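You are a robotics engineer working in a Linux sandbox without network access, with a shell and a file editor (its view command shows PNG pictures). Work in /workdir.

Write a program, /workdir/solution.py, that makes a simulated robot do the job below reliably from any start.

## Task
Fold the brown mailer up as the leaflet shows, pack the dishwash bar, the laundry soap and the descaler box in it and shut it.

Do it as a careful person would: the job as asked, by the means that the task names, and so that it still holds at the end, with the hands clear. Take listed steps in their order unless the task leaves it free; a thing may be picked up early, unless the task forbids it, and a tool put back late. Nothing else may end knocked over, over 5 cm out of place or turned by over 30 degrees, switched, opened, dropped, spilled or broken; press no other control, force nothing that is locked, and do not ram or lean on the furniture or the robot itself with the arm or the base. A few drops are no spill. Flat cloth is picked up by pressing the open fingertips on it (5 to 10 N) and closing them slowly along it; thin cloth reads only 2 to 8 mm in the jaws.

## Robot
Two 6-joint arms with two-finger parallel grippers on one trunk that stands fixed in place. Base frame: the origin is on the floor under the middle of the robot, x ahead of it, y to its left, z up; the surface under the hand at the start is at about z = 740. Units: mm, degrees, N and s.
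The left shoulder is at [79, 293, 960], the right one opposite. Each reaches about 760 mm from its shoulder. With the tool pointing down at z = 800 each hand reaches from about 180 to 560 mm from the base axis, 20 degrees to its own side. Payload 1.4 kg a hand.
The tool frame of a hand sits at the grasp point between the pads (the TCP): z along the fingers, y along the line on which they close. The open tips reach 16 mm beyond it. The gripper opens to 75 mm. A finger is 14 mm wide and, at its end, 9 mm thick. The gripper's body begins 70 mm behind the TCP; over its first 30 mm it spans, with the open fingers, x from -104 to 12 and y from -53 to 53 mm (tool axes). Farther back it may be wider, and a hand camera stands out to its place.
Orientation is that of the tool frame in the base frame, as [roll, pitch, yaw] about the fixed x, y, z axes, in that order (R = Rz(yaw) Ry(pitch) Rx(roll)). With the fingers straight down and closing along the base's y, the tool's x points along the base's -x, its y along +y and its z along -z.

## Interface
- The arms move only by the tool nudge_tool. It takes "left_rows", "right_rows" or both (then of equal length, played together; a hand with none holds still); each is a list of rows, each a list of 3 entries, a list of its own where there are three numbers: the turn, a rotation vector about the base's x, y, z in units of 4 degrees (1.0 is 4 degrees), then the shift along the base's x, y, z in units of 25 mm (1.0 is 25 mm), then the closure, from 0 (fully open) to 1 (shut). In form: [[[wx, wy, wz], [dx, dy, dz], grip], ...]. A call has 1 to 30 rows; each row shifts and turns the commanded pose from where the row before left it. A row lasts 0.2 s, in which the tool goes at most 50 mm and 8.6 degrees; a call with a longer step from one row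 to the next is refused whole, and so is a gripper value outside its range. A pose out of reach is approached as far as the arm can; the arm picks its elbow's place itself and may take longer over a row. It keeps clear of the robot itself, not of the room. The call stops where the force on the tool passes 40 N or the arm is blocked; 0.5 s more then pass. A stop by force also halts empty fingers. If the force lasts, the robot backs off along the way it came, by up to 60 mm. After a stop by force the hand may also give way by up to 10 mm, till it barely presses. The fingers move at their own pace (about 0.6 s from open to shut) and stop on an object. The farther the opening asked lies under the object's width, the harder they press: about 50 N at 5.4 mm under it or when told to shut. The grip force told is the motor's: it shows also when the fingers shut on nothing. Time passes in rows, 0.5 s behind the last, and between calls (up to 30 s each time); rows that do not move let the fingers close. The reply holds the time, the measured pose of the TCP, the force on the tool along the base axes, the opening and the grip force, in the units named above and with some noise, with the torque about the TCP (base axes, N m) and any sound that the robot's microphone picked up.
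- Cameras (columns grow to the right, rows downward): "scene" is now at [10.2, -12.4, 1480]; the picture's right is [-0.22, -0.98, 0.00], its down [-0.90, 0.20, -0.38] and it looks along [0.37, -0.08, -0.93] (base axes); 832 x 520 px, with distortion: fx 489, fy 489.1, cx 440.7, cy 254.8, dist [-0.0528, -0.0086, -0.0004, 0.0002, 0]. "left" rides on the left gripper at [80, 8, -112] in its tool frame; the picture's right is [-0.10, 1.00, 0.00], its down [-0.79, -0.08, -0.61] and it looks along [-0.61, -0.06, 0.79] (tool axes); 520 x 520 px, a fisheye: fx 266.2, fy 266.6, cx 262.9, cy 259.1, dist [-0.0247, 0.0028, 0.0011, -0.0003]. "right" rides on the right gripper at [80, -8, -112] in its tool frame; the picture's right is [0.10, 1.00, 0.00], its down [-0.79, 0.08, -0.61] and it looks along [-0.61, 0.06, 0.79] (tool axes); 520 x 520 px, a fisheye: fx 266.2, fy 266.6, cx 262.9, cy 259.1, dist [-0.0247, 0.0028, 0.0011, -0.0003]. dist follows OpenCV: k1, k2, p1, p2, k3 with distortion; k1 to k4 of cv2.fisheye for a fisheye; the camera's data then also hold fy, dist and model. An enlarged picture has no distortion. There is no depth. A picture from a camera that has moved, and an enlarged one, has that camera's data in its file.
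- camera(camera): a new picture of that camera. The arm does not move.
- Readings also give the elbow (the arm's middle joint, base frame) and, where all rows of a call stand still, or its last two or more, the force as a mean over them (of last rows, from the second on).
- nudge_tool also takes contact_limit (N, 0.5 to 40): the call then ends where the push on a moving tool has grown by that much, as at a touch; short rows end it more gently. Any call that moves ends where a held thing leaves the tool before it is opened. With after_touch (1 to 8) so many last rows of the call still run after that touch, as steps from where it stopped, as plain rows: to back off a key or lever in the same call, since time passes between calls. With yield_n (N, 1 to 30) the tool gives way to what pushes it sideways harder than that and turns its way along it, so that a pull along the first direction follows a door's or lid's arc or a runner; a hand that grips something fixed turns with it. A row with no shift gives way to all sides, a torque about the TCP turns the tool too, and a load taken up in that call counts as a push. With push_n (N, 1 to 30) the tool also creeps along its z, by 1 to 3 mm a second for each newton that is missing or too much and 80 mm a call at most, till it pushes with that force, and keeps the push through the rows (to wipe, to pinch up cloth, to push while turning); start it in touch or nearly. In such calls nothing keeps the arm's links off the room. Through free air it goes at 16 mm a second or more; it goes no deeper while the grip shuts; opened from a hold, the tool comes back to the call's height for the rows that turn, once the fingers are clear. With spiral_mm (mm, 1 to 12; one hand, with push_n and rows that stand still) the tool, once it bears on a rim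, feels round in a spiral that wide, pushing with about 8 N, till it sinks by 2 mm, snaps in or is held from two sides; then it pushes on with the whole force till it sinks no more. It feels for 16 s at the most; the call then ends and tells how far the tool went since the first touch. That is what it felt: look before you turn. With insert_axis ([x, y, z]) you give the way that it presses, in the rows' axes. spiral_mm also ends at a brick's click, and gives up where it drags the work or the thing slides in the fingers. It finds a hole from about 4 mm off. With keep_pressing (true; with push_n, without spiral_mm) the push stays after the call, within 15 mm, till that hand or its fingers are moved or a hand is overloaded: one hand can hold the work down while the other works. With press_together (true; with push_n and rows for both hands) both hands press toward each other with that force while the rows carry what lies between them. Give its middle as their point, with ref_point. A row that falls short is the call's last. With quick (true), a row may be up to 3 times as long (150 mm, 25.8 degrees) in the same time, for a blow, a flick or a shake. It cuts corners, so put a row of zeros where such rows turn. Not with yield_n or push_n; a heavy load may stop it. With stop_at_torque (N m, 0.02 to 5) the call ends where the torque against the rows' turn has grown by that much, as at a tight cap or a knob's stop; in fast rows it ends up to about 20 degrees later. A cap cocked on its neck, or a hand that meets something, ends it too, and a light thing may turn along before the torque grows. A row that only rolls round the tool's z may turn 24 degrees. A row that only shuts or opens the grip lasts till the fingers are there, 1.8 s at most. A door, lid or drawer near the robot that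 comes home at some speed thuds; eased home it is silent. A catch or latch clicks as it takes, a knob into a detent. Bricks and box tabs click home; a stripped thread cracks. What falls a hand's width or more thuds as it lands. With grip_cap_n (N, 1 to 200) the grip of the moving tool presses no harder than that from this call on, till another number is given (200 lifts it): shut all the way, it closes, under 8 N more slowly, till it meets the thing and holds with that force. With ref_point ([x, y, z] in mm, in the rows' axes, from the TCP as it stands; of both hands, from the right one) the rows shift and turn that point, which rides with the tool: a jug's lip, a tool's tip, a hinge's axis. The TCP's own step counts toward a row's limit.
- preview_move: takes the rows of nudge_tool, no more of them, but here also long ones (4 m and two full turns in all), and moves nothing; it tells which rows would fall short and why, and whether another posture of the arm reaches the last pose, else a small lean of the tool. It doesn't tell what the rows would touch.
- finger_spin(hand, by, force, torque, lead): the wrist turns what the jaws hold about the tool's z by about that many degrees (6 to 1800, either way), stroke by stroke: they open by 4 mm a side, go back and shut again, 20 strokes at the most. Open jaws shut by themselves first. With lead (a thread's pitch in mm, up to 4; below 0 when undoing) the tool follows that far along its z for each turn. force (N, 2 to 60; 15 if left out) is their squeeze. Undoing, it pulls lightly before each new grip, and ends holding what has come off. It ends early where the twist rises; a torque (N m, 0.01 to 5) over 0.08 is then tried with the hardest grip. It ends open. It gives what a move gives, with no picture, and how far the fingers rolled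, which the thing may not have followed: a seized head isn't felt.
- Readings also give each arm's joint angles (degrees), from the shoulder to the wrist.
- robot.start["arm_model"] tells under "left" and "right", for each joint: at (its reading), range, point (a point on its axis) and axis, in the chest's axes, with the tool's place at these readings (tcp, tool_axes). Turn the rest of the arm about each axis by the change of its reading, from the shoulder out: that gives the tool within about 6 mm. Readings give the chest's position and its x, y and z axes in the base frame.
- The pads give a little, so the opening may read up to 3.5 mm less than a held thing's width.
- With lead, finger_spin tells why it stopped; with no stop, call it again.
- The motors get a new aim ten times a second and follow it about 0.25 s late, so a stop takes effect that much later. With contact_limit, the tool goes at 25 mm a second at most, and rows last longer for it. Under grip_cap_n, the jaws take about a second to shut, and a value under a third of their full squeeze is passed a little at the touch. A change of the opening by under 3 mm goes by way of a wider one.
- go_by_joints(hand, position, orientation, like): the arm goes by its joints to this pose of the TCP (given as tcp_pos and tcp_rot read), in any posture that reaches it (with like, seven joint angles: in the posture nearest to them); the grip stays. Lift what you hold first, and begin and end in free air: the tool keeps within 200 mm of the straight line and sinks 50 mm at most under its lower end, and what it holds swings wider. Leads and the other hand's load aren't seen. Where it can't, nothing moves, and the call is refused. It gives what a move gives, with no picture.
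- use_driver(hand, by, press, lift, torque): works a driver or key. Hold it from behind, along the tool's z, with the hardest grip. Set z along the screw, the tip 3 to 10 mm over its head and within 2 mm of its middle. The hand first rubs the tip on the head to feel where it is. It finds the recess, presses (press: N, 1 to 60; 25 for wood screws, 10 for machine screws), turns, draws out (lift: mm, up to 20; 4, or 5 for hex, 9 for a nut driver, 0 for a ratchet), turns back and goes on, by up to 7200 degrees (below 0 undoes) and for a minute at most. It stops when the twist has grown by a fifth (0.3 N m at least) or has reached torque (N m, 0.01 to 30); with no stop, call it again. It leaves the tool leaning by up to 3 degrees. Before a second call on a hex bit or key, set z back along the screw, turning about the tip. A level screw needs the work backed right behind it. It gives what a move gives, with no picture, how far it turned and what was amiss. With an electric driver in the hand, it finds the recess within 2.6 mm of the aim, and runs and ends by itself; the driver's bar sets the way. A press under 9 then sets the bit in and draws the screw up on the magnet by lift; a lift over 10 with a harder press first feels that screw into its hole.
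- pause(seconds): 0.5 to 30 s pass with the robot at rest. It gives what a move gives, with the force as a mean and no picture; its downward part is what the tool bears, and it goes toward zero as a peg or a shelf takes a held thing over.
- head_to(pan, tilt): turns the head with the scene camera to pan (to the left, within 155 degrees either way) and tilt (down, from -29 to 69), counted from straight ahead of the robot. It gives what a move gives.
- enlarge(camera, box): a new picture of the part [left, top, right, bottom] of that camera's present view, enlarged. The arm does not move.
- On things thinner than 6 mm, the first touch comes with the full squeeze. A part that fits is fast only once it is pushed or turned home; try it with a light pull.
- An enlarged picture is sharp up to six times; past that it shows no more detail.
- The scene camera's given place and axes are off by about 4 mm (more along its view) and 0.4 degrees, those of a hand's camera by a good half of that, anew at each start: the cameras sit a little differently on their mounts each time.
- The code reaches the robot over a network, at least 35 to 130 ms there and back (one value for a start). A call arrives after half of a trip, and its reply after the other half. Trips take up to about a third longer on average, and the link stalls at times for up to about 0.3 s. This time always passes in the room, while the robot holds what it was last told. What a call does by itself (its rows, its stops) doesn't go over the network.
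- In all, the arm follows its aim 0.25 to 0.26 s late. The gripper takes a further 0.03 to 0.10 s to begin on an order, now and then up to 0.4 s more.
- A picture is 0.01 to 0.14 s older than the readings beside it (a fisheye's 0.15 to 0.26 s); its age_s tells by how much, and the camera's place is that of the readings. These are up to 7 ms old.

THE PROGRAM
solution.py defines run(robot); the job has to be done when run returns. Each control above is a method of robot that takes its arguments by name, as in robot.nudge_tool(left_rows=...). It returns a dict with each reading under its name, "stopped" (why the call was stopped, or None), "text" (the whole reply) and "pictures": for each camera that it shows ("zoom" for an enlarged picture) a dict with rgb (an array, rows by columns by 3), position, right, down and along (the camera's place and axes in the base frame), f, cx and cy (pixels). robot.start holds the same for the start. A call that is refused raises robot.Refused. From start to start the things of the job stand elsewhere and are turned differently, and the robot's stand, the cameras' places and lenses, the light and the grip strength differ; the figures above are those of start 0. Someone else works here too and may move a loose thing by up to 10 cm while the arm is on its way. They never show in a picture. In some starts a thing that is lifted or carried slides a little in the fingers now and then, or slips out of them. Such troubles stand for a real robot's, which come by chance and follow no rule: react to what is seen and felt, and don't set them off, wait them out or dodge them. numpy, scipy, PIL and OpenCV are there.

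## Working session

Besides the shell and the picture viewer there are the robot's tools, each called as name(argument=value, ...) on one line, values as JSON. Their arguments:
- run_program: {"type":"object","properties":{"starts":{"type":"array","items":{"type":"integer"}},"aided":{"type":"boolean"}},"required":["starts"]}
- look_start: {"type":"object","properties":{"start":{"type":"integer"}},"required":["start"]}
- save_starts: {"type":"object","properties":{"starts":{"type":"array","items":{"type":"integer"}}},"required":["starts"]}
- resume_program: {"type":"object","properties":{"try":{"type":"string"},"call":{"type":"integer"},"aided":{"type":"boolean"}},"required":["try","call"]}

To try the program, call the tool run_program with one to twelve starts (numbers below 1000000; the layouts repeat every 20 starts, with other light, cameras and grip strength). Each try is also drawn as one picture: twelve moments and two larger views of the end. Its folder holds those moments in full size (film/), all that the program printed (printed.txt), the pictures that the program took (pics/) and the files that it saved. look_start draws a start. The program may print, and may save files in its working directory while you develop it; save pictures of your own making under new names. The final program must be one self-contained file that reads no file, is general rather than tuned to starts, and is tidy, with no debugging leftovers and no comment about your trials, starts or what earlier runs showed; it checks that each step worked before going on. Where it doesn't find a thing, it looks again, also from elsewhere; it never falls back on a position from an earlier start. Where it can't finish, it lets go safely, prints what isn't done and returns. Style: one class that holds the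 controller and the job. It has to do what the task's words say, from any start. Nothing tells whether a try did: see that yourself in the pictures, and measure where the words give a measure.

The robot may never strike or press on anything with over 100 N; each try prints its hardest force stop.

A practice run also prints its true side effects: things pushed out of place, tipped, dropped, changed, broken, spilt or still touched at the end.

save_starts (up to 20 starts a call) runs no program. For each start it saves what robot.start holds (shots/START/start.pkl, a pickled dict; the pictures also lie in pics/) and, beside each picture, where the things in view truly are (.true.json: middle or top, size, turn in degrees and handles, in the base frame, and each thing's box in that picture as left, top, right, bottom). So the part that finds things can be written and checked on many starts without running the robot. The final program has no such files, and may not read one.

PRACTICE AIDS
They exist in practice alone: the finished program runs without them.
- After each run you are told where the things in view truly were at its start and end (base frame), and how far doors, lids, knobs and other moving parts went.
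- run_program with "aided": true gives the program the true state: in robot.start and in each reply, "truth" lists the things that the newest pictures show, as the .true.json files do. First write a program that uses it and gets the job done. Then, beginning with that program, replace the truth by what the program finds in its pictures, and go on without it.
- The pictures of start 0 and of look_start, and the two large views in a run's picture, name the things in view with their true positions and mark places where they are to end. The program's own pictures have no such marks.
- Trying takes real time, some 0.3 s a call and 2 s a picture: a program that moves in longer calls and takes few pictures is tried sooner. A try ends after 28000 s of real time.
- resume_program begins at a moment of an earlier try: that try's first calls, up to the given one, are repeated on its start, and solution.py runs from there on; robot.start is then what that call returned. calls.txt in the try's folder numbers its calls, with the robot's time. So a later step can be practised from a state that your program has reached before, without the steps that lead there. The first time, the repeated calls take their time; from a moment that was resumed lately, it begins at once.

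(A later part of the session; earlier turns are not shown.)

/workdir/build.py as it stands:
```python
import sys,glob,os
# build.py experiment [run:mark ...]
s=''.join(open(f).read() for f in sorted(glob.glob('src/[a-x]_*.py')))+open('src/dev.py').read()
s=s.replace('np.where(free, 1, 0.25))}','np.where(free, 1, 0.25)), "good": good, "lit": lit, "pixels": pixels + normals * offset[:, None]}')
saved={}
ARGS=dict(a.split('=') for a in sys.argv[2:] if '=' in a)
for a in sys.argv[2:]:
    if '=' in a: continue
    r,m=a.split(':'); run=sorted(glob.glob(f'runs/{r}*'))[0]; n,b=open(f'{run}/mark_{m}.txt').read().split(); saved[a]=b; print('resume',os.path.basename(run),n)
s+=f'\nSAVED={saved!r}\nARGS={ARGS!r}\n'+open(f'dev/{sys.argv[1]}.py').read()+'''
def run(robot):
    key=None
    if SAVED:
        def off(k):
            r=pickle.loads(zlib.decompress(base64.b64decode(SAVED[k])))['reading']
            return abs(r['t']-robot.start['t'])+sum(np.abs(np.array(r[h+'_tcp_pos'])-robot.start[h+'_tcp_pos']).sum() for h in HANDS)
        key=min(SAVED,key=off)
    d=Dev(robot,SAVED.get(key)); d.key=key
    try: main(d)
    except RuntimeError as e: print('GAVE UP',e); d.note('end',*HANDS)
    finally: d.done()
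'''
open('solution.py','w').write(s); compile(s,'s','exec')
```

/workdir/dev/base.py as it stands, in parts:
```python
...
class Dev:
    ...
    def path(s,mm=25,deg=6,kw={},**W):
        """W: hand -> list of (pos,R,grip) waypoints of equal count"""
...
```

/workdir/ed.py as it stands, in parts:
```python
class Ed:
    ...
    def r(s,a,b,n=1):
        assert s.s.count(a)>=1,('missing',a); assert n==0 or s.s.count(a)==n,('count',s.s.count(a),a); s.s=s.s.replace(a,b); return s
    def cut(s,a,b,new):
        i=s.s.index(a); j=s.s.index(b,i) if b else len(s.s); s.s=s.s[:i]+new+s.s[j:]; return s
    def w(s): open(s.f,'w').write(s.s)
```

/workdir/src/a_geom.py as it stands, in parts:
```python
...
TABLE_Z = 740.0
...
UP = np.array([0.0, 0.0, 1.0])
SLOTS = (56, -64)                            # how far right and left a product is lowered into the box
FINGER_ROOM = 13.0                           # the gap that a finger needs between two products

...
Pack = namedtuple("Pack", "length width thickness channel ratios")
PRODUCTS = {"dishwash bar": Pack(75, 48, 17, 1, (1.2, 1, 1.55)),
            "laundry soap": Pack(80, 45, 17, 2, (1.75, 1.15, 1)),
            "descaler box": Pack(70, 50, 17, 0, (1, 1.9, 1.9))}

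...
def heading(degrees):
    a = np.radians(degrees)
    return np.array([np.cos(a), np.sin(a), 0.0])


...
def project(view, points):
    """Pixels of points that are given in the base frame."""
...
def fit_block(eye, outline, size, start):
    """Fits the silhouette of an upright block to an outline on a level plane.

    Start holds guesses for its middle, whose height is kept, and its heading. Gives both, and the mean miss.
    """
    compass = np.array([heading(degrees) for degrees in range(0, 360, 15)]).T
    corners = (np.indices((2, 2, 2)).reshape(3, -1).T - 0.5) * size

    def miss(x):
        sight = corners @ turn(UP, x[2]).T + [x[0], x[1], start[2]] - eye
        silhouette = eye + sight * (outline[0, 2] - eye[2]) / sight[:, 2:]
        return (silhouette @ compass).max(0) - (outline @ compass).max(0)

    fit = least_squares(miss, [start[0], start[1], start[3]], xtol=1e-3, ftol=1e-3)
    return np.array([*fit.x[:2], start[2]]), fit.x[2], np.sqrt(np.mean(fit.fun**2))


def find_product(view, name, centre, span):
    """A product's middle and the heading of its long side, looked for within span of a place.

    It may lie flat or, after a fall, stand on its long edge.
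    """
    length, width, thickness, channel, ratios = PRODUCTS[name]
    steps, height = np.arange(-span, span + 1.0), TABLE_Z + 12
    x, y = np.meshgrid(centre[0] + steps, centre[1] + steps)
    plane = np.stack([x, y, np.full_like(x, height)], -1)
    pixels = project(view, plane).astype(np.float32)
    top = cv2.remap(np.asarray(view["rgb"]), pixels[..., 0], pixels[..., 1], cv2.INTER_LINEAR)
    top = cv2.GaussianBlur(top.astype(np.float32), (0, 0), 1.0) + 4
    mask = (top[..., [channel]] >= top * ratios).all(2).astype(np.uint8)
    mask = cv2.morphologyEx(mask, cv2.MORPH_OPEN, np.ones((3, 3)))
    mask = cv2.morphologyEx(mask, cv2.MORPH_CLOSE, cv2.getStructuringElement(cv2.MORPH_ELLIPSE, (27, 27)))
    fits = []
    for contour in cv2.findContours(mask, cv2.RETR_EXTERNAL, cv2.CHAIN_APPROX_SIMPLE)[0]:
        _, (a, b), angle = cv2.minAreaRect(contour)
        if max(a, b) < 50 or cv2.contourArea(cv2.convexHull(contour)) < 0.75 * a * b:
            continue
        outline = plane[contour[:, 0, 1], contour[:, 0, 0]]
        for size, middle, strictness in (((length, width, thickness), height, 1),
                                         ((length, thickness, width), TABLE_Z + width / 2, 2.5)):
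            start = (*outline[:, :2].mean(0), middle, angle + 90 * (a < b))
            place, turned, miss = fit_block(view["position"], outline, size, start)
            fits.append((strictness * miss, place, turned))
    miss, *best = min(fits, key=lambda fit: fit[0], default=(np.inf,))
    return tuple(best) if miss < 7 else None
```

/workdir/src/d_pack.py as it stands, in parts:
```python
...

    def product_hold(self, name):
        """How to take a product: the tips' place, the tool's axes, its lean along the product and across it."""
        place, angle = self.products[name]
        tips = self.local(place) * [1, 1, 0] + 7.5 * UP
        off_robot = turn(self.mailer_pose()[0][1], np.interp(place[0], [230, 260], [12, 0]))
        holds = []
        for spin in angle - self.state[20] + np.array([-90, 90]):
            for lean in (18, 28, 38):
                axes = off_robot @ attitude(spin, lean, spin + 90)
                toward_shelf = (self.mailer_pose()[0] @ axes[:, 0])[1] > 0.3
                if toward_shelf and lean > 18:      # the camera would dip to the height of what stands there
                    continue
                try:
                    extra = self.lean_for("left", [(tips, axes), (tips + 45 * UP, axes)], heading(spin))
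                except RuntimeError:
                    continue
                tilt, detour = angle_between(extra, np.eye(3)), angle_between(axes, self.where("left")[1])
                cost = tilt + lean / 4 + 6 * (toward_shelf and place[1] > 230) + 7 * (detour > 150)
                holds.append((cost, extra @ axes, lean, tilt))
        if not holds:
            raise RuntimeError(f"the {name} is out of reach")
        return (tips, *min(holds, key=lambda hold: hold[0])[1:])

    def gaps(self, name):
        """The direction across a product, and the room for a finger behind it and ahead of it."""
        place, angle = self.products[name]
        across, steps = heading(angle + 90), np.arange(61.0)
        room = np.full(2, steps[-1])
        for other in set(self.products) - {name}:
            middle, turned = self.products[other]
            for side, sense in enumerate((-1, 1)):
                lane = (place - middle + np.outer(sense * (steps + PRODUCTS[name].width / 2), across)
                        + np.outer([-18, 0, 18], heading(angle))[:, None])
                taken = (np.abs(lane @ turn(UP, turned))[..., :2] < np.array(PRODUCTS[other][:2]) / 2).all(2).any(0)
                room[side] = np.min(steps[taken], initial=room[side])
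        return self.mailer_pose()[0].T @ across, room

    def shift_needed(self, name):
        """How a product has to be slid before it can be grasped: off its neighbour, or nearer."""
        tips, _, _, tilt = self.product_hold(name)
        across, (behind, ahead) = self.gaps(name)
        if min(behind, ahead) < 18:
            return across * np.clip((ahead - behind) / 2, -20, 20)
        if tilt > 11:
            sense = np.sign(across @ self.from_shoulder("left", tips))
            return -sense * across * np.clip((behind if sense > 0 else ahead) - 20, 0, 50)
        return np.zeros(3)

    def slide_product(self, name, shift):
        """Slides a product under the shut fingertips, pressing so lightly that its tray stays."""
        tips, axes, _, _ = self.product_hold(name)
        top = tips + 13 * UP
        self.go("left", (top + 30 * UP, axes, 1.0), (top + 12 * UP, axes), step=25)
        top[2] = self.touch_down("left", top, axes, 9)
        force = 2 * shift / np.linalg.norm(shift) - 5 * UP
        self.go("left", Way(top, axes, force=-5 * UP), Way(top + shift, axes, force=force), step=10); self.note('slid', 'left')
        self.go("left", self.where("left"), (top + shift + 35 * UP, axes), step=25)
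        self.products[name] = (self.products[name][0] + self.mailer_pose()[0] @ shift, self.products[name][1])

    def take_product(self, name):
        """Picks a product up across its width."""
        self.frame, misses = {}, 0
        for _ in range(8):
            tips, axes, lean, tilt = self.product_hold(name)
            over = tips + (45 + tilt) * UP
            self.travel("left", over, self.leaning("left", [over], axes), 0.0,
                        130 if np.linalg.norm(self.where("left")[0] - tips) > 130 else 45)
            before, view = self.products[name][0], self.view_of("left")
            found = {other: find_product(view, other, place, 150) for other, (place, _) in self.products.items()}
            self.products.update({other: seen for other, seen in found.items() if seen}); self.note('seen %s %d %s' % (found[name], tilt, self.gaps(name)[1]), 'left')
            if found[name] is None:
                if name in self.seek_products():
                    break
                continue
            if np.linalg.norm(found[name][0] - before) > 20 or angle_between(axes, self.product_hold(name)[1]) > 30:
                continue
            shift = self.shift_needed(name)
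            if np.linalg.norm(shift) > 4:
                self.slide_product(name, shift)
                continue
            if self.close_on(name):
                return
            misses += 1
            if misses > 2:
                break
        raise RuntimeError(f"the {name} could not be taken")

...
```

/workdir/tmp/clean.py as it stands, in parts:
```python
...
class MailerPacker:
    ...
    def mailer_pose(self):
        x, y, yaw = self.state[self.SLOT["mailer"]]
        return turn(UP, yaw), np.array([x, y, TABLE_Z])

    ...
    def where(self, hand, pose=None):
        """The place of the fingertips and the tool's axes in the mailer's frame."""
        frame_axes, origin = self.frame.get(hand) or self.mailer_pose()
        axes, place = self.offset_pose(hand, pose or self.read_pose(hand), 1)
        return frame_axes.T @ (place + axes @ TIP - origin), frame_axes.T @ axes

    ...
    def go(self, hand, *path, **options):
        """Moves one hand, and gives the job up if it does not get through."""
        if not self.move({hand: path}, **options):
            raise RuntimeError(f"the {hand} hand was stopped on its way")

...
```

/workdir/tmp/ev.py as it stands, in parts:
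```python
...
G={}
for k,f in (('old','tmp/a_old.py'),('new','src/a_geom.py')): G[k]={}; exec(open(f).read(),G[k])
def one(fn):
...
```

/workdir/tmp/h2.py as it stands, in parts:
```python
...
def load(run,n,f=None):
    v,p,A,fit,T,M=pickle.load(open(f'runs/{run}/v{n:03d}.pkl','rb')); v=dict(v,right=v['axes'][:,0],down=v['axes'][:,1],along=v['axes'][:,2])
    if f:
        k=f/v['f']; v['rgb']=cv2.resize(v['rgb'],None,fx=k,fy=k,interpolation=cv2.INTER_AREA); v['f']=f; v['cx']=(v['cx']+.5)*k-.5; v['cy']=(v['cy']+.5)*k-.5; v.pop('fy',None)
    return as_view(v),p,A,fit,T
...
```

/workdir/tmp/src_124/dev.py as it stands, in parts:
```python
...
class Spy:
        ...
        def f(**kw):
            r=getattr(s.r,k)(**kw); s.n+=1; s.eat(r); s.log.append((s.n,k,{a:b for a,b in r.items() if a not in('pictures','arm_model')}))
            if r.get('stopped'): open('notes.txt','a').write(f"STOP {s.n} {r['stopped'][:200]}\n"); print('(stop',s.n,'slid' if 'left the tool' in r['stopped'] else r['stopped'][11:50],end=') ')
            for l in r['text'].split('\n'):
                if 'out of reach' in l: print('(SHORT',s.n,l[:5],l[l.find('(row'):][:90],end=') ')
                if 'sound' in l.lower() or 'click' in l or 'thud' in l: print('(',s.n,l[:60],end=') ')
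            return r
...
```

View /workdir/tmp/m.png

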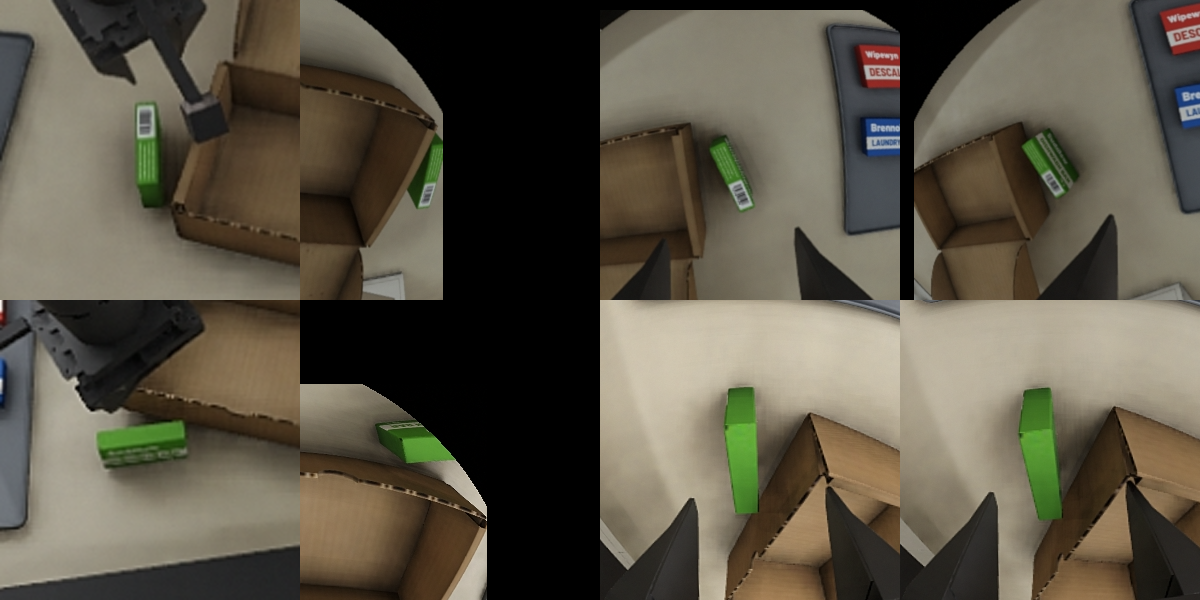

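```bash
cd /workdir && cat > tmp/e.py <<'E'
import sys; sys.path.insert(0,'.')
from ed import Ed
Ed('src/a_geom.py').cut('def find_product(',None,'''def find_product(view, name, centre, span, fallen=True):
    """A product's middle and the heading of its long side, looked for within span of a place.

    If it may have fallen and is not seen lying flat, it is also looked for standing on its long edge.
    """
    length, width, thickness, channel, ratios = PRODUCTS[name]
    steps, height = np.arange(-span, span + 1.0), TABLE_Z + 12
    x, y = np.meshgrid(centre[0] + steps, centre[1] + steps)
    plane = np.stack([x, y, np.full_like(x, height)], -1)
    pixels = project(view, plane).astype(np.float32)
    top = cv2.remap(np.asarray(view["rgb"]), pixels[..., 0], pixels[..., 1], cv2.INTER_LINEAR)
    top = cv2.GaussianBlur(top.astype(np.float32), (0, 0), 1.0) + 4
    mask = (top[..., [channel]] >= top * ratios).all(2).astype(np.uint8)
    mask = cv2.morphologyEx(mask, cv2.MORPH_OPEN, np.ones((3, 3)))
    mask = cv2.morphologyEx(mask, cv2.MORPH_CLOSE, cv2.getStructuringElement(cv2.MORPH_ELLIPSE, (27, 27)))
    lying, standing = [], []
    for contour in cv2.findContours(mask, cv2.RETR_EXTERNAL, cv2.CHAIN_APPROX_SIMPLE)[0]:
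        (u, v), (a, b), angle = cv2.minAreaRect(contour)
        if max(a, b) < 40 or cv2.contourArea(cv2.convexHull(contour)) < 0.8 * a * b:
            continue
        place, angle = plane[0, 0] + [u, v, 0], angle + 90 * (a < b)
        miss = np.hypot(max(a, b) - length - 2, min(a, b) - width - 2)
        if miss < 22:
            lying.append((miss, place, angle))
        elif fallen:
            standing.append(fit_block(view["position"], plane[contour[:, 0, 1], contour[:, 0, 0]],
                                      (length, thickness, width), (*place[:2], TABLE_Z + width / 2, angle)))
    fits = lying or [fit for fit in standing if fit[0] < 14]
    return min(fits, key=lambda fit: fit[0])[1:] if fits else None


''').r('''Start holds guesses for its middle, whose height is kept, and its heading. Gives both, and the mean miss.''','''Start holds guesses for its middle, whose height is kept, and its heading. Gives the mean miss and both.''').r('''    return np.array([*fit.x[:2], start[2]]), fit.x[2], np.sqrt(np.mean(fit.fun**2))''','''    return np.sqrt(np.mean(fit.fun**2)), np.array([*fit.x[:2], start[2]]), fit.x[2]''').r('Pack(80, 45, 17,','Pack(80, 45, 16,').r('Pack(70, 50, 17,','Pack(70, 50, 16,').w()
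Ed('src/d_pack.py').r('''    def product_hold(self, name):''','''    def stands(self, name):
        """Whether a product has fallen onto its long edge."""
        return self.products[name][0][2] > TABLE_Z + 18

    def product_hold(self, name):''').r('''        for other in set(self.products) - {name}:
            middle, turned = self.products[other]
            for side''','''        obstacles = [(*self.products[other], PRODUCTS[other][:2]) for other in set(self.products) - {name}]
        for middle, turned, size in obstacles + [(self.mailer_pose()[1], self.state[20], BOX_BERTH)]:
            for side''').r('np.array(PRODUCTS[other][:2]) / 2).all','np.array(size) / 2).all').r('''before it can be grasped: off its neighbour, or nearer."""''','''before it can be grasped: off its edge, off its neighbour, or nearer."""''').r('''        if min(behind, ahead) < 18:
''','''        if self.stands(name):
            return across * (45 if ahead > behind else -45)
        if min(behind, ahead) < 18:
''').r('''        """Slides a product under the shut fingertips, pressing so lightly that its tray stays."""
        tips, axes, _, _ = self.product_hold(name)
        top = tips + 13 * UP
''','''        """Slides a product, or tips it over, under the shut fingertips, pressing so lightly that its tray stays."""
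        tips, axes, _, _ = self.product_hold(name)
        top = tips + (PRODUCTS[name].width - 4 if self.stands(name) else 13) * UP
        self.go("left", (*self.where("left"), 1.0))
''').r('''            over = tips + (45 + tilt) * UP
''','''            hover = 70 if self.stands(name) or (np.abs(tips[:2]) < np.array(BOX_BERTH) / 2 + 60).all() else 45
            over = tips + (hover + tilt) * UP
''').r('> 130 else 45)','> 130 else hover)').r('''            found = {other: find_product(view, other, place, 150) for other, (place, _) in self.products.items()}
''','''            found = {other: find_product(view, other, place, 150, other == name)
                     for other, (place, _) in self.products.items()}
''').w()
Ed('src/a_geom.py').r('''FINGER_ROOM =''','''BOX_BERTH = (254.0, 170.0)                   # the box, with the room that an open finger needs round its walls
FINGER_ROOM =''').w()
E
python3 tmp/e.py && python3 final.py tmp/clean.py && sed -i 's/f\[2\]/f[0]/g; s/f\[0\]\[2\]/f[1][2]/g' tmp/fq.py && cat > tmp/fq.py <<'E'
import pickle,numpy as np,glob
D=sum((pickle.load(open(f,'rb')) for f in glob.glob('tmp/fp_*.pkl')),[]); da=lambda a,b:(a-b+90)%180-90
for sc in(True,False):
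    E=[d for d in D if d['scene']==sc and d['tilt'] in(0,180,None)]; B=[d for d in E if d['new'] and d['old']]
    print('scene' if sc else 'hand',len(E),'both',len(B),'old only',sum(bool(d['old'] and not d['new']) for d in E),'max diff',max(np.linalg.norm(d['new'][0]-d['old'][0]) for d in B))
    print([(d['run'][-2:],d['call'],d['name'][:4],(d['new'][0]-d['true']).round().tolist()[:2],round(min(f[0] for f in d['fits']))) for d in E if d['new'] and not d['old']])
for d in D:
    if d['tilt'] not in(0,180,None): print(d['run'][-2:],d['call'],'S' if d['scene'] else 'H',d['tilt'],d['new'] and ((d['new'][0]-d['true']).round().tolist(),round(da(d['new'][1],d['yaw']))),[round(float(f[0]),1) for f in d['fits']],end=' | ') if d['call']<442 else 0
E
(python3 tmp/fp.py runs/128_* & python3 tmp/fp.py runs/124_*; wait); python3 tmp/fq.py
```

```text
1787 lines; long: []
unused: ['run', '__init__']
scene 322 both 315 old only 0 max diff 0.0
[]
hand 269 both 140 old only 0 max diff 0.0
[('50', 478, 'dish', [-2.0, -17.0], 6), ('33', 418, 'dish', [-2.0, -35.0], 7), ('33', 438, 'dish', [-2.0, -32.0], 6), ('38', 384, 'desc', [14.0, -17.0], 14)]
44 422 S 90 ([14.0, 8.0, -12.0], 0) [] | 44 424 H 90 None [] | 44 428 S 90 ([14.0, 7.0, -12.0], 0) [] | 44 430 H 90 ([-5.0, -0.0, 0.0], 3) [2.2] | 44 433 S 90 ([14.0, 7.0, -12.0], 4) [] | 44 435 H 90 ([-4.0, -2.0, 0.0], 3) [1.8] | 44 438 S 90 ([14.0, 7.0, -12.0], 3) [] | 44 440 H 90 ([-4.0, -5.0, 0.0], 3) [1.1] | 52 415 S 61 ([20.0, 4.0, -28.0], -1) [] | 52 417 H 61 None [15.1] | 52 422 S 61 ([20.0, 4.0, -28.0], -1) [] | 52 424 H 61 None [] | 52 435 S 60 ([20.0, 4.0, -28.0], -1) [] | 52 437 H 60 None [15.7] | 53 398 S 90 ([-16.0, 1.0, 0.0], -7) [11.6] | 53 400 H 90 None [] | 53 404 S 90 ([-17.0, 2.0, 0.0], -4) [12.5] | 53 406 S 90 ([-19.0, 2.0, 0.0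], -1) [13.3] | 53 409 S 90 ([-19.0, 2.0, 0.0], -2) [13.2] | 53 412 S 90 ([-10.0, -0.0, 0.0], -8) [8.4] | 53 415 H 90 None [] | 53 417 H 90 ([-2.0, -25.0, 0.0], 5) [11.7] | 53 419 H 90 ([15.0, -21.0, -12.0], -6) [] | 53 421 H 90 None [14.1] | 53 424 S 90 ([-16.0, 1.0, 0.0], -8) [12.0] | 53 426 S 90 ([-19.0, 2.0, 0.0], 0) [13.8] | 53 429 S 90 ([-19.0, 2.0, 0.0], -3) [13.2] | 53 432 S 90 ([-10.0, 0.0, 0.0], -10) [8.8] | 53 435 H 90 None [] | 53 437 H 90 ([-4.0, -25.0, 0.0], 4) [12.5] | 53 439 H 90 ([15.0, -21.0, -12.0], -6) [] | 53 441 H 90 ([-13.0, -20.0, 0.0], 0) [13.1] | 
```

```bash
cd /workdir && python3 build.py x1 && timeout 280 python3 dry.py 28 3 2>&1 | tail -8; python3 build.py x3 last=packed && timeout 250 python3 dry.py 28 5 2>&1 | tail -8
```

```text
    ~~~~~~~~~~~~~~~~~^^^^^^^^^^^^^^^^^^^^^^^^^^^^^^^^^^
  File "/workdir/dry.py", line 41, in take_product
    def take_product(s,n): Dry.w=G['PRODUCTS'][n][1]; return super().take_product(n)
                                                             ~~~~~~~~~~~~~~~~~~~~^^^
  File "/workdir/solution.py", line 1501, in take_product
    found = {other: find_product(view, other, place, 150, other == name)
                    ~~~~~~~~~~~~^^^^^^^^^^^^^^^^^^^^^^^^^^^^^^^^^^^^^^^^
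TypeError: <lambda>() takes 4 positional arguments but 5 were given
    ~~~~~~~~~~~~~~~~~^^^^^^^^^^^^^^^^^^^^^^^^^^^^^^^^^^
  File "/workdir/dry.py", line 41, in take_product
    def take_product(s,n): Dry.w=G['PRODUCTS'][n][1]; return super().take_product(n)
                                                             ~~~~~~~~~~~~~~~~~~~~^^^
  File "/workdir/solution.py", line 1501, in take_product
    found = {other: find_product(view, other, place, 150, other == name)
                    ~~~~~~~~~~~~^^^^^^^^^^^^^^^^^^^^^^^^^^^^^^^^^^^^^^^^
TypeError: <lambda>() takes 4 positional arguments but 5 were given
```

```bash
cd /workdir && cat dry.py; cat tmp/mc.py | head -60
```

```text
# dry run of solution.py (dev build) with an ideal arm and no sight
import coll,sys,os,pickle,zlib,base64,runpy,numpy as np,traceback
from scipy.spatial.transform import Rotation as Rot
G=runpy.run_path('/workdir/solution.py'); G=G['run'].__globals__
os.makedirs('/tmp/dry',exist_ok=True); os.chdir('/tmp/dry')
S=pickle.load(open('/workdir/shots/14/start.pkl','rb'))
LIMIT=int(sys.argv[1]) if __name__=='__main__' else 28
class Fake:
    Refused=Exception
    def __init__(s): s.start=S
    def nudge_tool(s,**kw):
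        d=s.d; r=dict(d.reading); r.update(stopped=None,text=''); d.clicks+=1; n=0
        n=len(kw.get('left_rows') or kw['right_rows']); pose={h:d.read_pose(h) for h in('left','right')}; worst=(999,); bad={}
        for k in range(n):
            for h in pose:
                rows=kw.get(h+'_rows')
                if not rows: continue
                R,p=pose[h]; w,t,g=rows[k]
                assert np.linalg.norm(w)*4<8.6 and np.linalg.norm(t)*25<50 and -1e-9<=g<=1+1e-9,(w,t,g)
                R=Rot.from_rotvec(np.array(w)*4,degrees=True).as_matrix()@R; p=p+25*np.array(t); pose[h]=R,p
                if k%2==1 or k==n-1:
                    q,m=d.inverse(h,(R,p))
                    if m>1: bad[h]=('row',k,p.round(),q.round(),round(m,1))
                    r[h+'_joint angles']=list(np.insert(q,2,0)); d.reading=dict(r)
                r[h+'_tcp_pos']=p; r[h+'_tcp_rot']=Rot.from_matrix(R).as_euler('xyz',degrees=True); r[h+'_gripper_width']=max(75*(1-g),Dry.w); r[h+'_contact_force']=np.zeros(3)
            if k%2==1 or k==n-1: worst=min(worst,coll.clearance(S['arm_model'],*[np.array(r[h+'_joint angles'])[coll.J] for h in pose],*[r[h+'_gripper_width'] for h in pose])+(k,))
            for h in pose:
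                R,p=pose[h]
                if p[0]>320 or p[2]>900 or not kw.get(h+'_rows'): continue
                c=min(np.hypot(max(q[0][0]-171,0),max(q[0][2]-828,0))-q[1] for q in coll.hand_spheres(R,p+16*R[:,2],r[h+'_gripper_width'],h))
                if c<19: bad[h+' plate']=min(round(c),bad.get(h+' plate',99))
        where=[f.name+str(f.lineno) for f in traceback.extract_stack() if f.name not in('<module>','main','go','move','send','f','nudge_tool','attempt')]
        if bad: print('   DRY reach',bad,where)
        if worst[0]<LIMIT-8: print('   DRY near',worst,where)
        r['t']=round(r['t']+.2*n+.6,1); return r
    def pause(s,seconds): return s.d.reading
    def head_to(s,**k): return s.d.reading
G['find_product']=lambda v,n,c,s:Dry.me.products[n]
class Dry(G['Dev']):
    def view_of(s,*a): Dry.me=s
    def take_product(s,n): Dry.w=G['PRODUCTS'][n][1]; return super().take_product(n)
    def hold_front_wall(s,*a): Dry.w=8.; return super().hold_front_wall(*a)
    w=8.
    def look(s,*a,**k): return True
    def move(s,paths,step=45.,**o):
        A=s.__dict__.setdefault('cmd',{h:(s.inverse(h,s.aim[h])[0],s.grip[h]) for h in s.aim}); worst=(999,)
        for k,st in enumerate(zip(*paths.values())):
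            for h,w in zip(paths,st):
                w=G['Way'](*w); f=None if w.force is None else s.mailer_pose()[0]@w.force
                A[h]=(s.inverse(h,s.offset_pose(h,s.to_base(h,w.tips,w.axes),-1,f))[0],A[h][1] if w.grip is None else w.grip)
            worst=min(worst,coll.clearance(S['arm_model'],A['left'][0],A['right'][0],75*(1-A['left'][1]),75*(1-A['right'][1]))+(k,))
        if worst[0]<LIMIT: print('   DRY aims near',worst,[f.name for f in traceback.extract_stack() if f.name not in('<module>','main','go','move','attempt')])
        return super().move({h:[G['Way'](*w)._replace(force=None) for w in p] for h,p in paths.items()},step,**o)
    def send(s,poses,*a,**k):
        if traceback.extract_stack()[-2].name!='move': s.__dict__.pop('cmd',None)
        return super().send(poses,*a,**k)
    def press(s,h,f,seconds=1,*a,**k): assert seconds<=6 and 1<=f<=30,(f,seconds)
    def inspect(s,*o):
        s.park('left','right')
    def shot(s,*a,**k): pass
    def a(s,n): return 80.
    def note(s,*a): pass
    def mark(s,n): pass
    def lag(s,h): return s.where(h)[0]
    def touch_down(s,h,p,a,depth=9): s.go(h,(p,a)); return p[2]
    def find_mailer(s): s.state[18:]=TRUE['brown mailer']
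    def seek_products(s):
        s.park('left','right')
        for n in G['PRODUCTS']: s.products.setdefault(n,(np.array([*TRUE[n][:2],752.]),TRUE[n][2]))
        return []
    def release(s):
        R,t=s.mailer_pose(); s.products[s.carried[0]]=(R@s.where('left')[0]+t,s.state[20]+90); super().release(); Dry.w=8.
    def slide_product(s,n,d): print('   slide',n,s.products[n][0],d,s.product_hold(n)[2:]); super().slide_product(n,d)
    def find_fingertips(s,*a): return True
    def absorb(s,*a): return {}
    def attempt(s,step,goal,least):
        try: step()
        except RuntimeError as e: print('   GAVE UP',s.tag,e,[f.name+str(f.lineno) for f in traceback.extract_tb(e.__traceback__)[1:]])
        s.park('left','right'); s.angles.update(goal); 'tuck' in goal and s.inspect_lid()
import json,glob
if __name__!='__main__': pass
elif G['SAVED']:
  for key,b in G['SAVED'].items():
    f=Fake(); d=Dry(f,b); f.d=d; d.key=key; d.aim={h:d.read_pose(h) for h in d.aim}; print('dry',key); G['main'](d)
else:
  for k in map(int,sys.argv[2:]):
    TRUE={}; S=pickle.load(open(f'/workdir/shots/{k}/start.pkl','rb')); print('start',k)
    for fn in glob.glob(f'/workdir/shots/{k}/pics/*.true.json'):
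        D=json.load(open(fn))
        for t in (D if isinstance(D,list) else D.get('things',D)): TRUE[t['name']]=t['centre'][:2]+[t['yaw']] if 'centre' in t and 'yaw' in t else None
    f=Fake(); d=Dry(f); f.d=d; d.key=None
    try: G['main'](d)
    except RuntimeError as e: print('GAVE UP',e,[f.name for f in traceback.extract_tb(e.__traceback__)[1:]])
import sys,json,glob,pickle,traceback,numpy as np,io,contextlib,collections
sys.path.insert(0,'/workdir'); import dry
from dry import G,Dry,Fake
LAY=[]
for k in range(20):
    T={}
    for fn in glob.glob(f'/workdir/shots/{k}/pics/*.true.json'):
        D=json.load(open(fn))
        for t in (D if isinstance(D,list) else D.get('things',D)):
            if t['name'] in G['PRODUCTS']: T[t['name']]=t['centre'][:2]+[t['yaw']]
    LAY.append(T)
class M(Dry):
    def seek_products(s):
        s.park('left','right')
        for n in G['PRODUCTS']: s.products[n]=s.see(n,4)
        return []
    def see(s,n,sd): p,a=s.true[n]; return p+rng.normal(0,sd,3)*[1,1,0],a+rng.normal(0,sd*.6)+180*rng.integers(2)
    def release(s):
        R,t=s.mailer_pose(); s.true[s.carried[0]]=(R@s.where('left')[0]+t,s.state[20]+90); G['MailerPacker'].release(s); Dry.w=8.
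    def slide_product(s,n,d):
        G['MailerPacker'].slide_product(s,n,d); s.true[n]=(s.true[n][0]+s.mailer_pose()[0]@d*rng.uniform(.6,1),s.true[n][1]+rng.normal(0,4)); s.slides+=1
    def take_product(s,n):
        if s.moved==n: p,a=s.true[n]; s.true[n]=(p+s.by,a+rng.normal(0,10)); s.moved=None
        return super().take_product(n)
    def move(s,paths,step=45.,**o):
        p,a=s.where('left')
        for w in paths.get('left',[]):
            t=G['angle_between'](a,w[1])
            if min(p[2],w[0][2])<42 and t>25: print('   low turn',round(t),[f.name for f in traceback.extract_stack()][-4:])
            p,a=np.array(w[0]),w[1]
        r=G['MailerPacker'].move(s,{h:[G['Way'](*w)._replace(force=None) for w in p] for h,p in paths.items()},step,**o)
        return r
    def where(s,h,pose=None):
        p,a=super().where(h,pose); return p,G['turn_by'](s.wob)@a
G['find_product']=lambda v,n,c,sp:Dry.me.see(n,1.5)
for seed in range(int(sys.argv[1]),int(sys.argv[2])):
    rng=np.random.default_rng(seed); f=Fake(); d=M(f); f.d=d; d.wob=rng.normal(0,1.,3); d.slides=0
    d.state[:6]=rng.normal(0,1.5,6); d.state[18:]=np.array(G['PACKING_PLACE'])+rng.normal(0,[8,8,2])
    d.true={n:(np.array([*v[:2],752.]),v[2]) for n,v in LAY[seed%20].items()}
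    d.moved=list(d.true)[rng.integers(3)] if seed%40>=20 else None; d.by=np.r_[rng.uniform(-70,70,2),0]
    if d.moved:
        q=d.true[d.moved][0]+d.by
        if min(np.linalg.norm(q-p) for n,(p,a) in d.true.items() if n!=d.moved)<70 or q[0]<205 or q[1]>310: d.moved=None
    buf=io.StringIO()
    with contextlib.redirect_stdout(buf):
        try: d.pack()
        except RuntimeError as e: print('   GAVE UP',e,[f.name for f in traceback.extract_tb(e.__traceback__)[1:]],{n:(p[:2].round().tolist(),round(a)) for n,(p,a) in d.true.items() if not d.in_box(n)})
    L=[l[:210] for l in buf.getvalue().split('\n') if l.strip() and 'plate' not in l]
    if L: print(seed,seed%20,*L[:3],sep=' |')
```

```bash
cd /workdir && sed -i "s/lambda v,n,c,s:Dry.me.products/lambda v,n,c,s,f=0:Dry.me.products/" dry.py && sed -i "s/lambda v,n,c,sp:Dry/lambda v,n,c,sp,f=0:Dry/" tmp/mc.py && python3 build.py x1 && (timeout 280 python3 dry.py 28 3 2>&1 | tail -8 & timeout 200 python3 tmp/mc.py 20 40 | tail; wait); python3 build.py x3 last=packed
```

```text
start 3
```

run_program(starts=[44,53], aided=true)

```text
start 44: the program ran to its end; ended at 190 s after 142 calls; force stops 1, the hardest at 120 N; side effects: parcel is still touched; picture: runs/129_start44/film.png
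truly, at the start (base frame, mm): brown mailer middle [285.0, -275.0, 741.0], turned -74.0 degrees; dishwash bar middle [292.0, 187.0, 752.0], turned -98.0 degrees; brown mailer inside top [288.0, -273.0, 743.0], turned -74.0 degrees; laundry soap middle [377.0, 180.0, 752.0], turned -95.0 degrees; descaler box middle [462.0, 173.0, 752.0], turned -91.0 degrees; shelf divider middle [260.0, 347.0, 775.0], turned 0.0 degrees; shelf divider middle [310.0, 347.0, 775.0], turned 0.0 degrees; shelf divider middle [360.0, 347.0, 775.0], turned 0.0 degrees; bath cleaner card middle [196.0, 524.0, 778.0], turned -90.0 degrees; shelf divider middle [410.0, 347.0, 775.0], turned 0.0 degrees; divider holder middle [360.0, 347.0, 750.0], turned -90.0 degrees; brown mailer left outer wall middle [246.0, -140.0, 741.0], turned to 0.0 degrees (shut 90.0, open 0.0); brown mailer left back ear middle [341.0, -118.0, 741.0], turned to 0.0 degrees (shut 90.0, open 0.0); brown mailer left wall top middle [237.0, -106.0, 741.0], turned to 0.0 degrees (shut 90.0, open 0.0); shelf divider middle [460.0, 347.0, 775.0], turned 0.0 degrees; brown mailer back wall middle [379.0, -248.0, 741.0], turned to -0.0 degrees (shut 90.0, open 0.0)
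truly, at the end (base frame, mm): brown mailer middle [326.0, -157.0, 741.0], turned -57.0 degrees; dishwash bar middle [292.0, 187.0, 752.0], turned -98.0 degrees; brown mailer inside top [329.0, -155.0, 743.0], turned -57.0 degrees; laundry soap middle [377.0, 180.0, 752.0], turned -95.0 degrees; descaler box middle [462.0, 173.0, 752.0], turned -91.0 degrees; brown mailer right lid wing middle [542.0, -130.0, 765.0], turned to 94.6 degrees (shut 90.0, open 0.0); brown mailer back wall middle [408.0, -104.0, 741.0], turned to 0.0 degrees (shut 90.0, open 0.0); brown mailer right back ear middle [481.0, -218.0, 742.0], turned to 0.2 degrees (shut 90.0, open 0.0); brown mailer front wall middle [244.0, -210.0, 742.0], turned to 0.1 degrees (shut 90.0, open 0.0); brown mailer right outer wall middle [402.0, -275.0, 742.0], turned to 0.0 degrees (shut 90.0, open 0.0); brown mailer lid middle [489.0, -51.0, 741.0], turned to -0.0 degrees (shut 90.0, open 0.0); brown mailer right wall top middle [421.0, -304.0, 742.0], turned to 0.0 degrees (shut 90.0, open 0.0); brown mailer left outer wall middle [250.0, -40.0, 742.0], turned to 0.1 degrees (shut 90.0, open 0.0); brown mailer right front ear middle [318.0, -323.0, 742.0], turned to 0.1 degrees (shut 90.0, open 0.0); brown mailer left back ear middle [334.0, 9.0, 742.0], turned to 0.1 degrees (shut 90.0, open 0.0); brown mailer tuck flap middle [567.0, -1.0, 742.0], turned to 0.1 degrees (shut 90.0, open 0.0)
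truly, parts that move: brown mailer left outer wall turns from 90 (shut) to 0 (open) degrees: 0 at the start, 0 to 0.1 on the way, 0.1 at the end; brown mailer left back ear turns from 90 (shut) to 0 (open) degrees: 0 at the start, -0.1 to 0.1 on the way, 0.1 at the end; brown mailer left wall top turns from 90 (shut) to 0 (open) degrees: 0 at the start, 0 to 0 on the way, 0 at the end; brown mailer back wall turns from 90 (shut) to 0 (open) degrees: -0 at the start, -0.1 to -0 on the way, 0 at the end; brown mailer right front ear turns from 90 (shut) to 0 (open) degrees: -0 at the start, -0 to 0.1 on the way, 0.1 at the end; brown mailer right wall top turns from 90 (shut) to 0 (open) degrees: 0 at the start, 0 to 0 on the way, 0 at the end; brown mailer right inner wall turns from 90 (shut) to 0 (open) degrees: 0 at the start, 0 to 0 on the way, 0 at the end; brown mailer right outer wall turns from 90 (shut) to 0 (open) degrees: 0 at the start, 0 to 0.3 on the way, 0 at the end
(stop 132 row 2 (left hand): the force on the too) (stop 133 row 7 (left hand): the arm was blocked ) (stop 134 row 2 (left hand): the arm was blocked ) 
 136 z ! the wing is not in the jaws
(SHORT 138 left  (row 1: the arm would meet the other arm; short by 5.0 mm and 1.0 degrees)) (SHORT 139 left  (row 1: the arm would meet the other arm; short by 20.0 mm and 0.0 degrees)) (SHORT 141 right (row 3: the arm can't take that pose from this posture; short by 21.0 mm and 0.0 degrees)) (SHORT 142 left  (row 1: the arm would meet the other arm; short by 34.0 mm and 0.0 degrees)) GAVE UP the left hand was stopped on its way

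start 53: the program ran to its end; ended at 1517 s after 1199 calls; force stops 0; side effects: none; picture: runs/129_start53/film.png
truly, at the start (base frame, mm): brown mailer middle [332.0, -106.0, 741.0], turned -83.0 degrees; dishwash bar middle [513.0, 208.0, 752.0], turned 72.0 degrees; brown mailer inside top [336.0, -106.0, 743.0], turned -83.0 degrees; laundry soap middle [431.0, 230.0, 752.0], turned 75.0 degrees; descaler box middle [349.0, 252.0, 752.0], turned 78.0 degrees; brown mailer front wall middle [235.0, -118.0, 741.0], turned to 0.0 degrees (shut 90.0, open 0.0); brown mailer left front ear middle [220.0, 16.0, 741.0], turned to -0.0 degrees (shut 90.0, open 0.0); brown mailer left outer wall middle [315.0, 33.0, 741.0], turned to 0.0 degrees (shut 90.0, open 0.0); brown mailer left wall top middle [311.0, 67.0, 741.0], turned to 0.0 degrees (shut 90.0, open 0.0); brown mailer left inner wall middle [307.0, 101.0, 741.0], turned to 0.0 degrees (shut 90.0, open 0.0); brown mailer back wall middle [430.0, -95.0, 741.0], turned to -0.0 degrees (shut 90.0, open 0.0); brown mailer left back ear middle [412.0, 39.0, 741.0], turned to 0.0 degrees (shut 90.0, open 0.0); picking tray middle [431.0, 230.0, 745.0], turned 75.0 degrees; shelf divider middle [310.0, 397.0, 775.0], turned 0.0 degrees; shelf divider middle [360.0, 397.0, 775.0], turned 0.0 degrees; brown mailer right front ear middle [252.0, -252.0, 741.0], turned to -0.0 degrees (shut 90.0, open 0.0)
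truly, at the end (base frame, mm): brown mailer middle [359.0, -101.0, 741.0], turned -112.0 degrees; dishwash bar middle [397.0, 42.0, 764.0], turned -3.0 degrees; brown mailer inside top [363.0, -103.0, 743.0], turned -112.0 degrees; laundry soap middle [376.0, 25.0, 809.0], turned 20.0 degrees; descaler box middle [334.0, -152.0, 751.0], turned -21.0 degrees; shelf divider middle [310.0, 397.0, 775.0], turned 0.0 degrees; bath cleaner card middle [246.0, 574.0, 778.0], turned -90.0 degrees; shelf divider middle [360.0, 397.0, 775.0], turned 0.0 degrees; shelf divider middle [410.0, 397.0, 775.0], turned 0.0 degrees; divider holder middle [410.0, 397.0, 750.0], turned -90.0 degrees; shelf divider middle [460.0, 397.0, 775.0], turned 0.0 degrees; brown mailer right lid wing middle [441.0, -238.0, 846.0], turned to 89.4 degrees (shut 90.0, open 0.0); shelf divider middle [510.0, 397.0, 775.0], turned 0.0 degrees; brown mailer right wall top middle [320.0, -199.0, 805.0], turned to 85.9 degrees (shut 90.0, open 0.0); brown mailer right back ear middle [356.0, -213.0, 773.0], turned to 89.6 degrees (shut 90.0, open 0.0); brown mailer right outer wall middle [319.0, -202.0, 773.0], turned to 89.6 degrees (shut 90.0, open 0.0)
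truly, parts that move: brown mailer front wall turns from 90 (shut) to 0 (open) degrees: 0 at the start, 0 to 146.9 on the way, 86.7 at the end; brown mailer left front ear turns from 90 (shut) to 0 (open) degrees: -0 at the start, -27.9 to 156.8 on the way, 89.6 at the end; brown mailer left outer wall turns from 90 (shut) to 0 (open) degrees: 0 at the start, -0.7 to 90.5 on the way, 89.6 at the end; brown mailer left wall top turns from 90 (shut) to 0 (open) degrees: 0 at the start, 0 to 99.2 on the way, 85.6 at the end; brown mailer left inner wall turns from 90 (shut) to 0 (open) degrees: 0 at the start, 0 to 110.9 on the way, 93.7 at the end; brown mailer back wall turns from 90 (shut) to 0 (open) degrees: -0 at the start, -0.1 to 147.2 on the way, 87.1 at the end; brown mailer left back ear turns from 90 (shut) to 0 (open) degrees: 0 at the start, -25.2 to 159.2 on the way, 89.6 at the end; brown mailer right front ear turns from 90 (shut) to 0 (open) degrees: -0 at the start, -27.9 to 156.1 on the way, 89.6 at the end
( 326 heard: click, click) (stop 372 slid) ( 385 heard: click, click) 
 DROP 407 dish at -138,0,107 -> -143,-12,24/t90 
 411 packed ! slipped

 DROP 427 laun at -123,-33,108 -> -124,-23,69/t20 
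 430 packed ! slipped

 644 packed ! the dishwash bar could not be taken

 827 packed ! the dishwash bar could not be taken

 1010 packed ! the dishwash bar could not be taken

 1193 packed ! the dishwash bar could not be taken
GAVE UP the dishwash bar could not be taken
```

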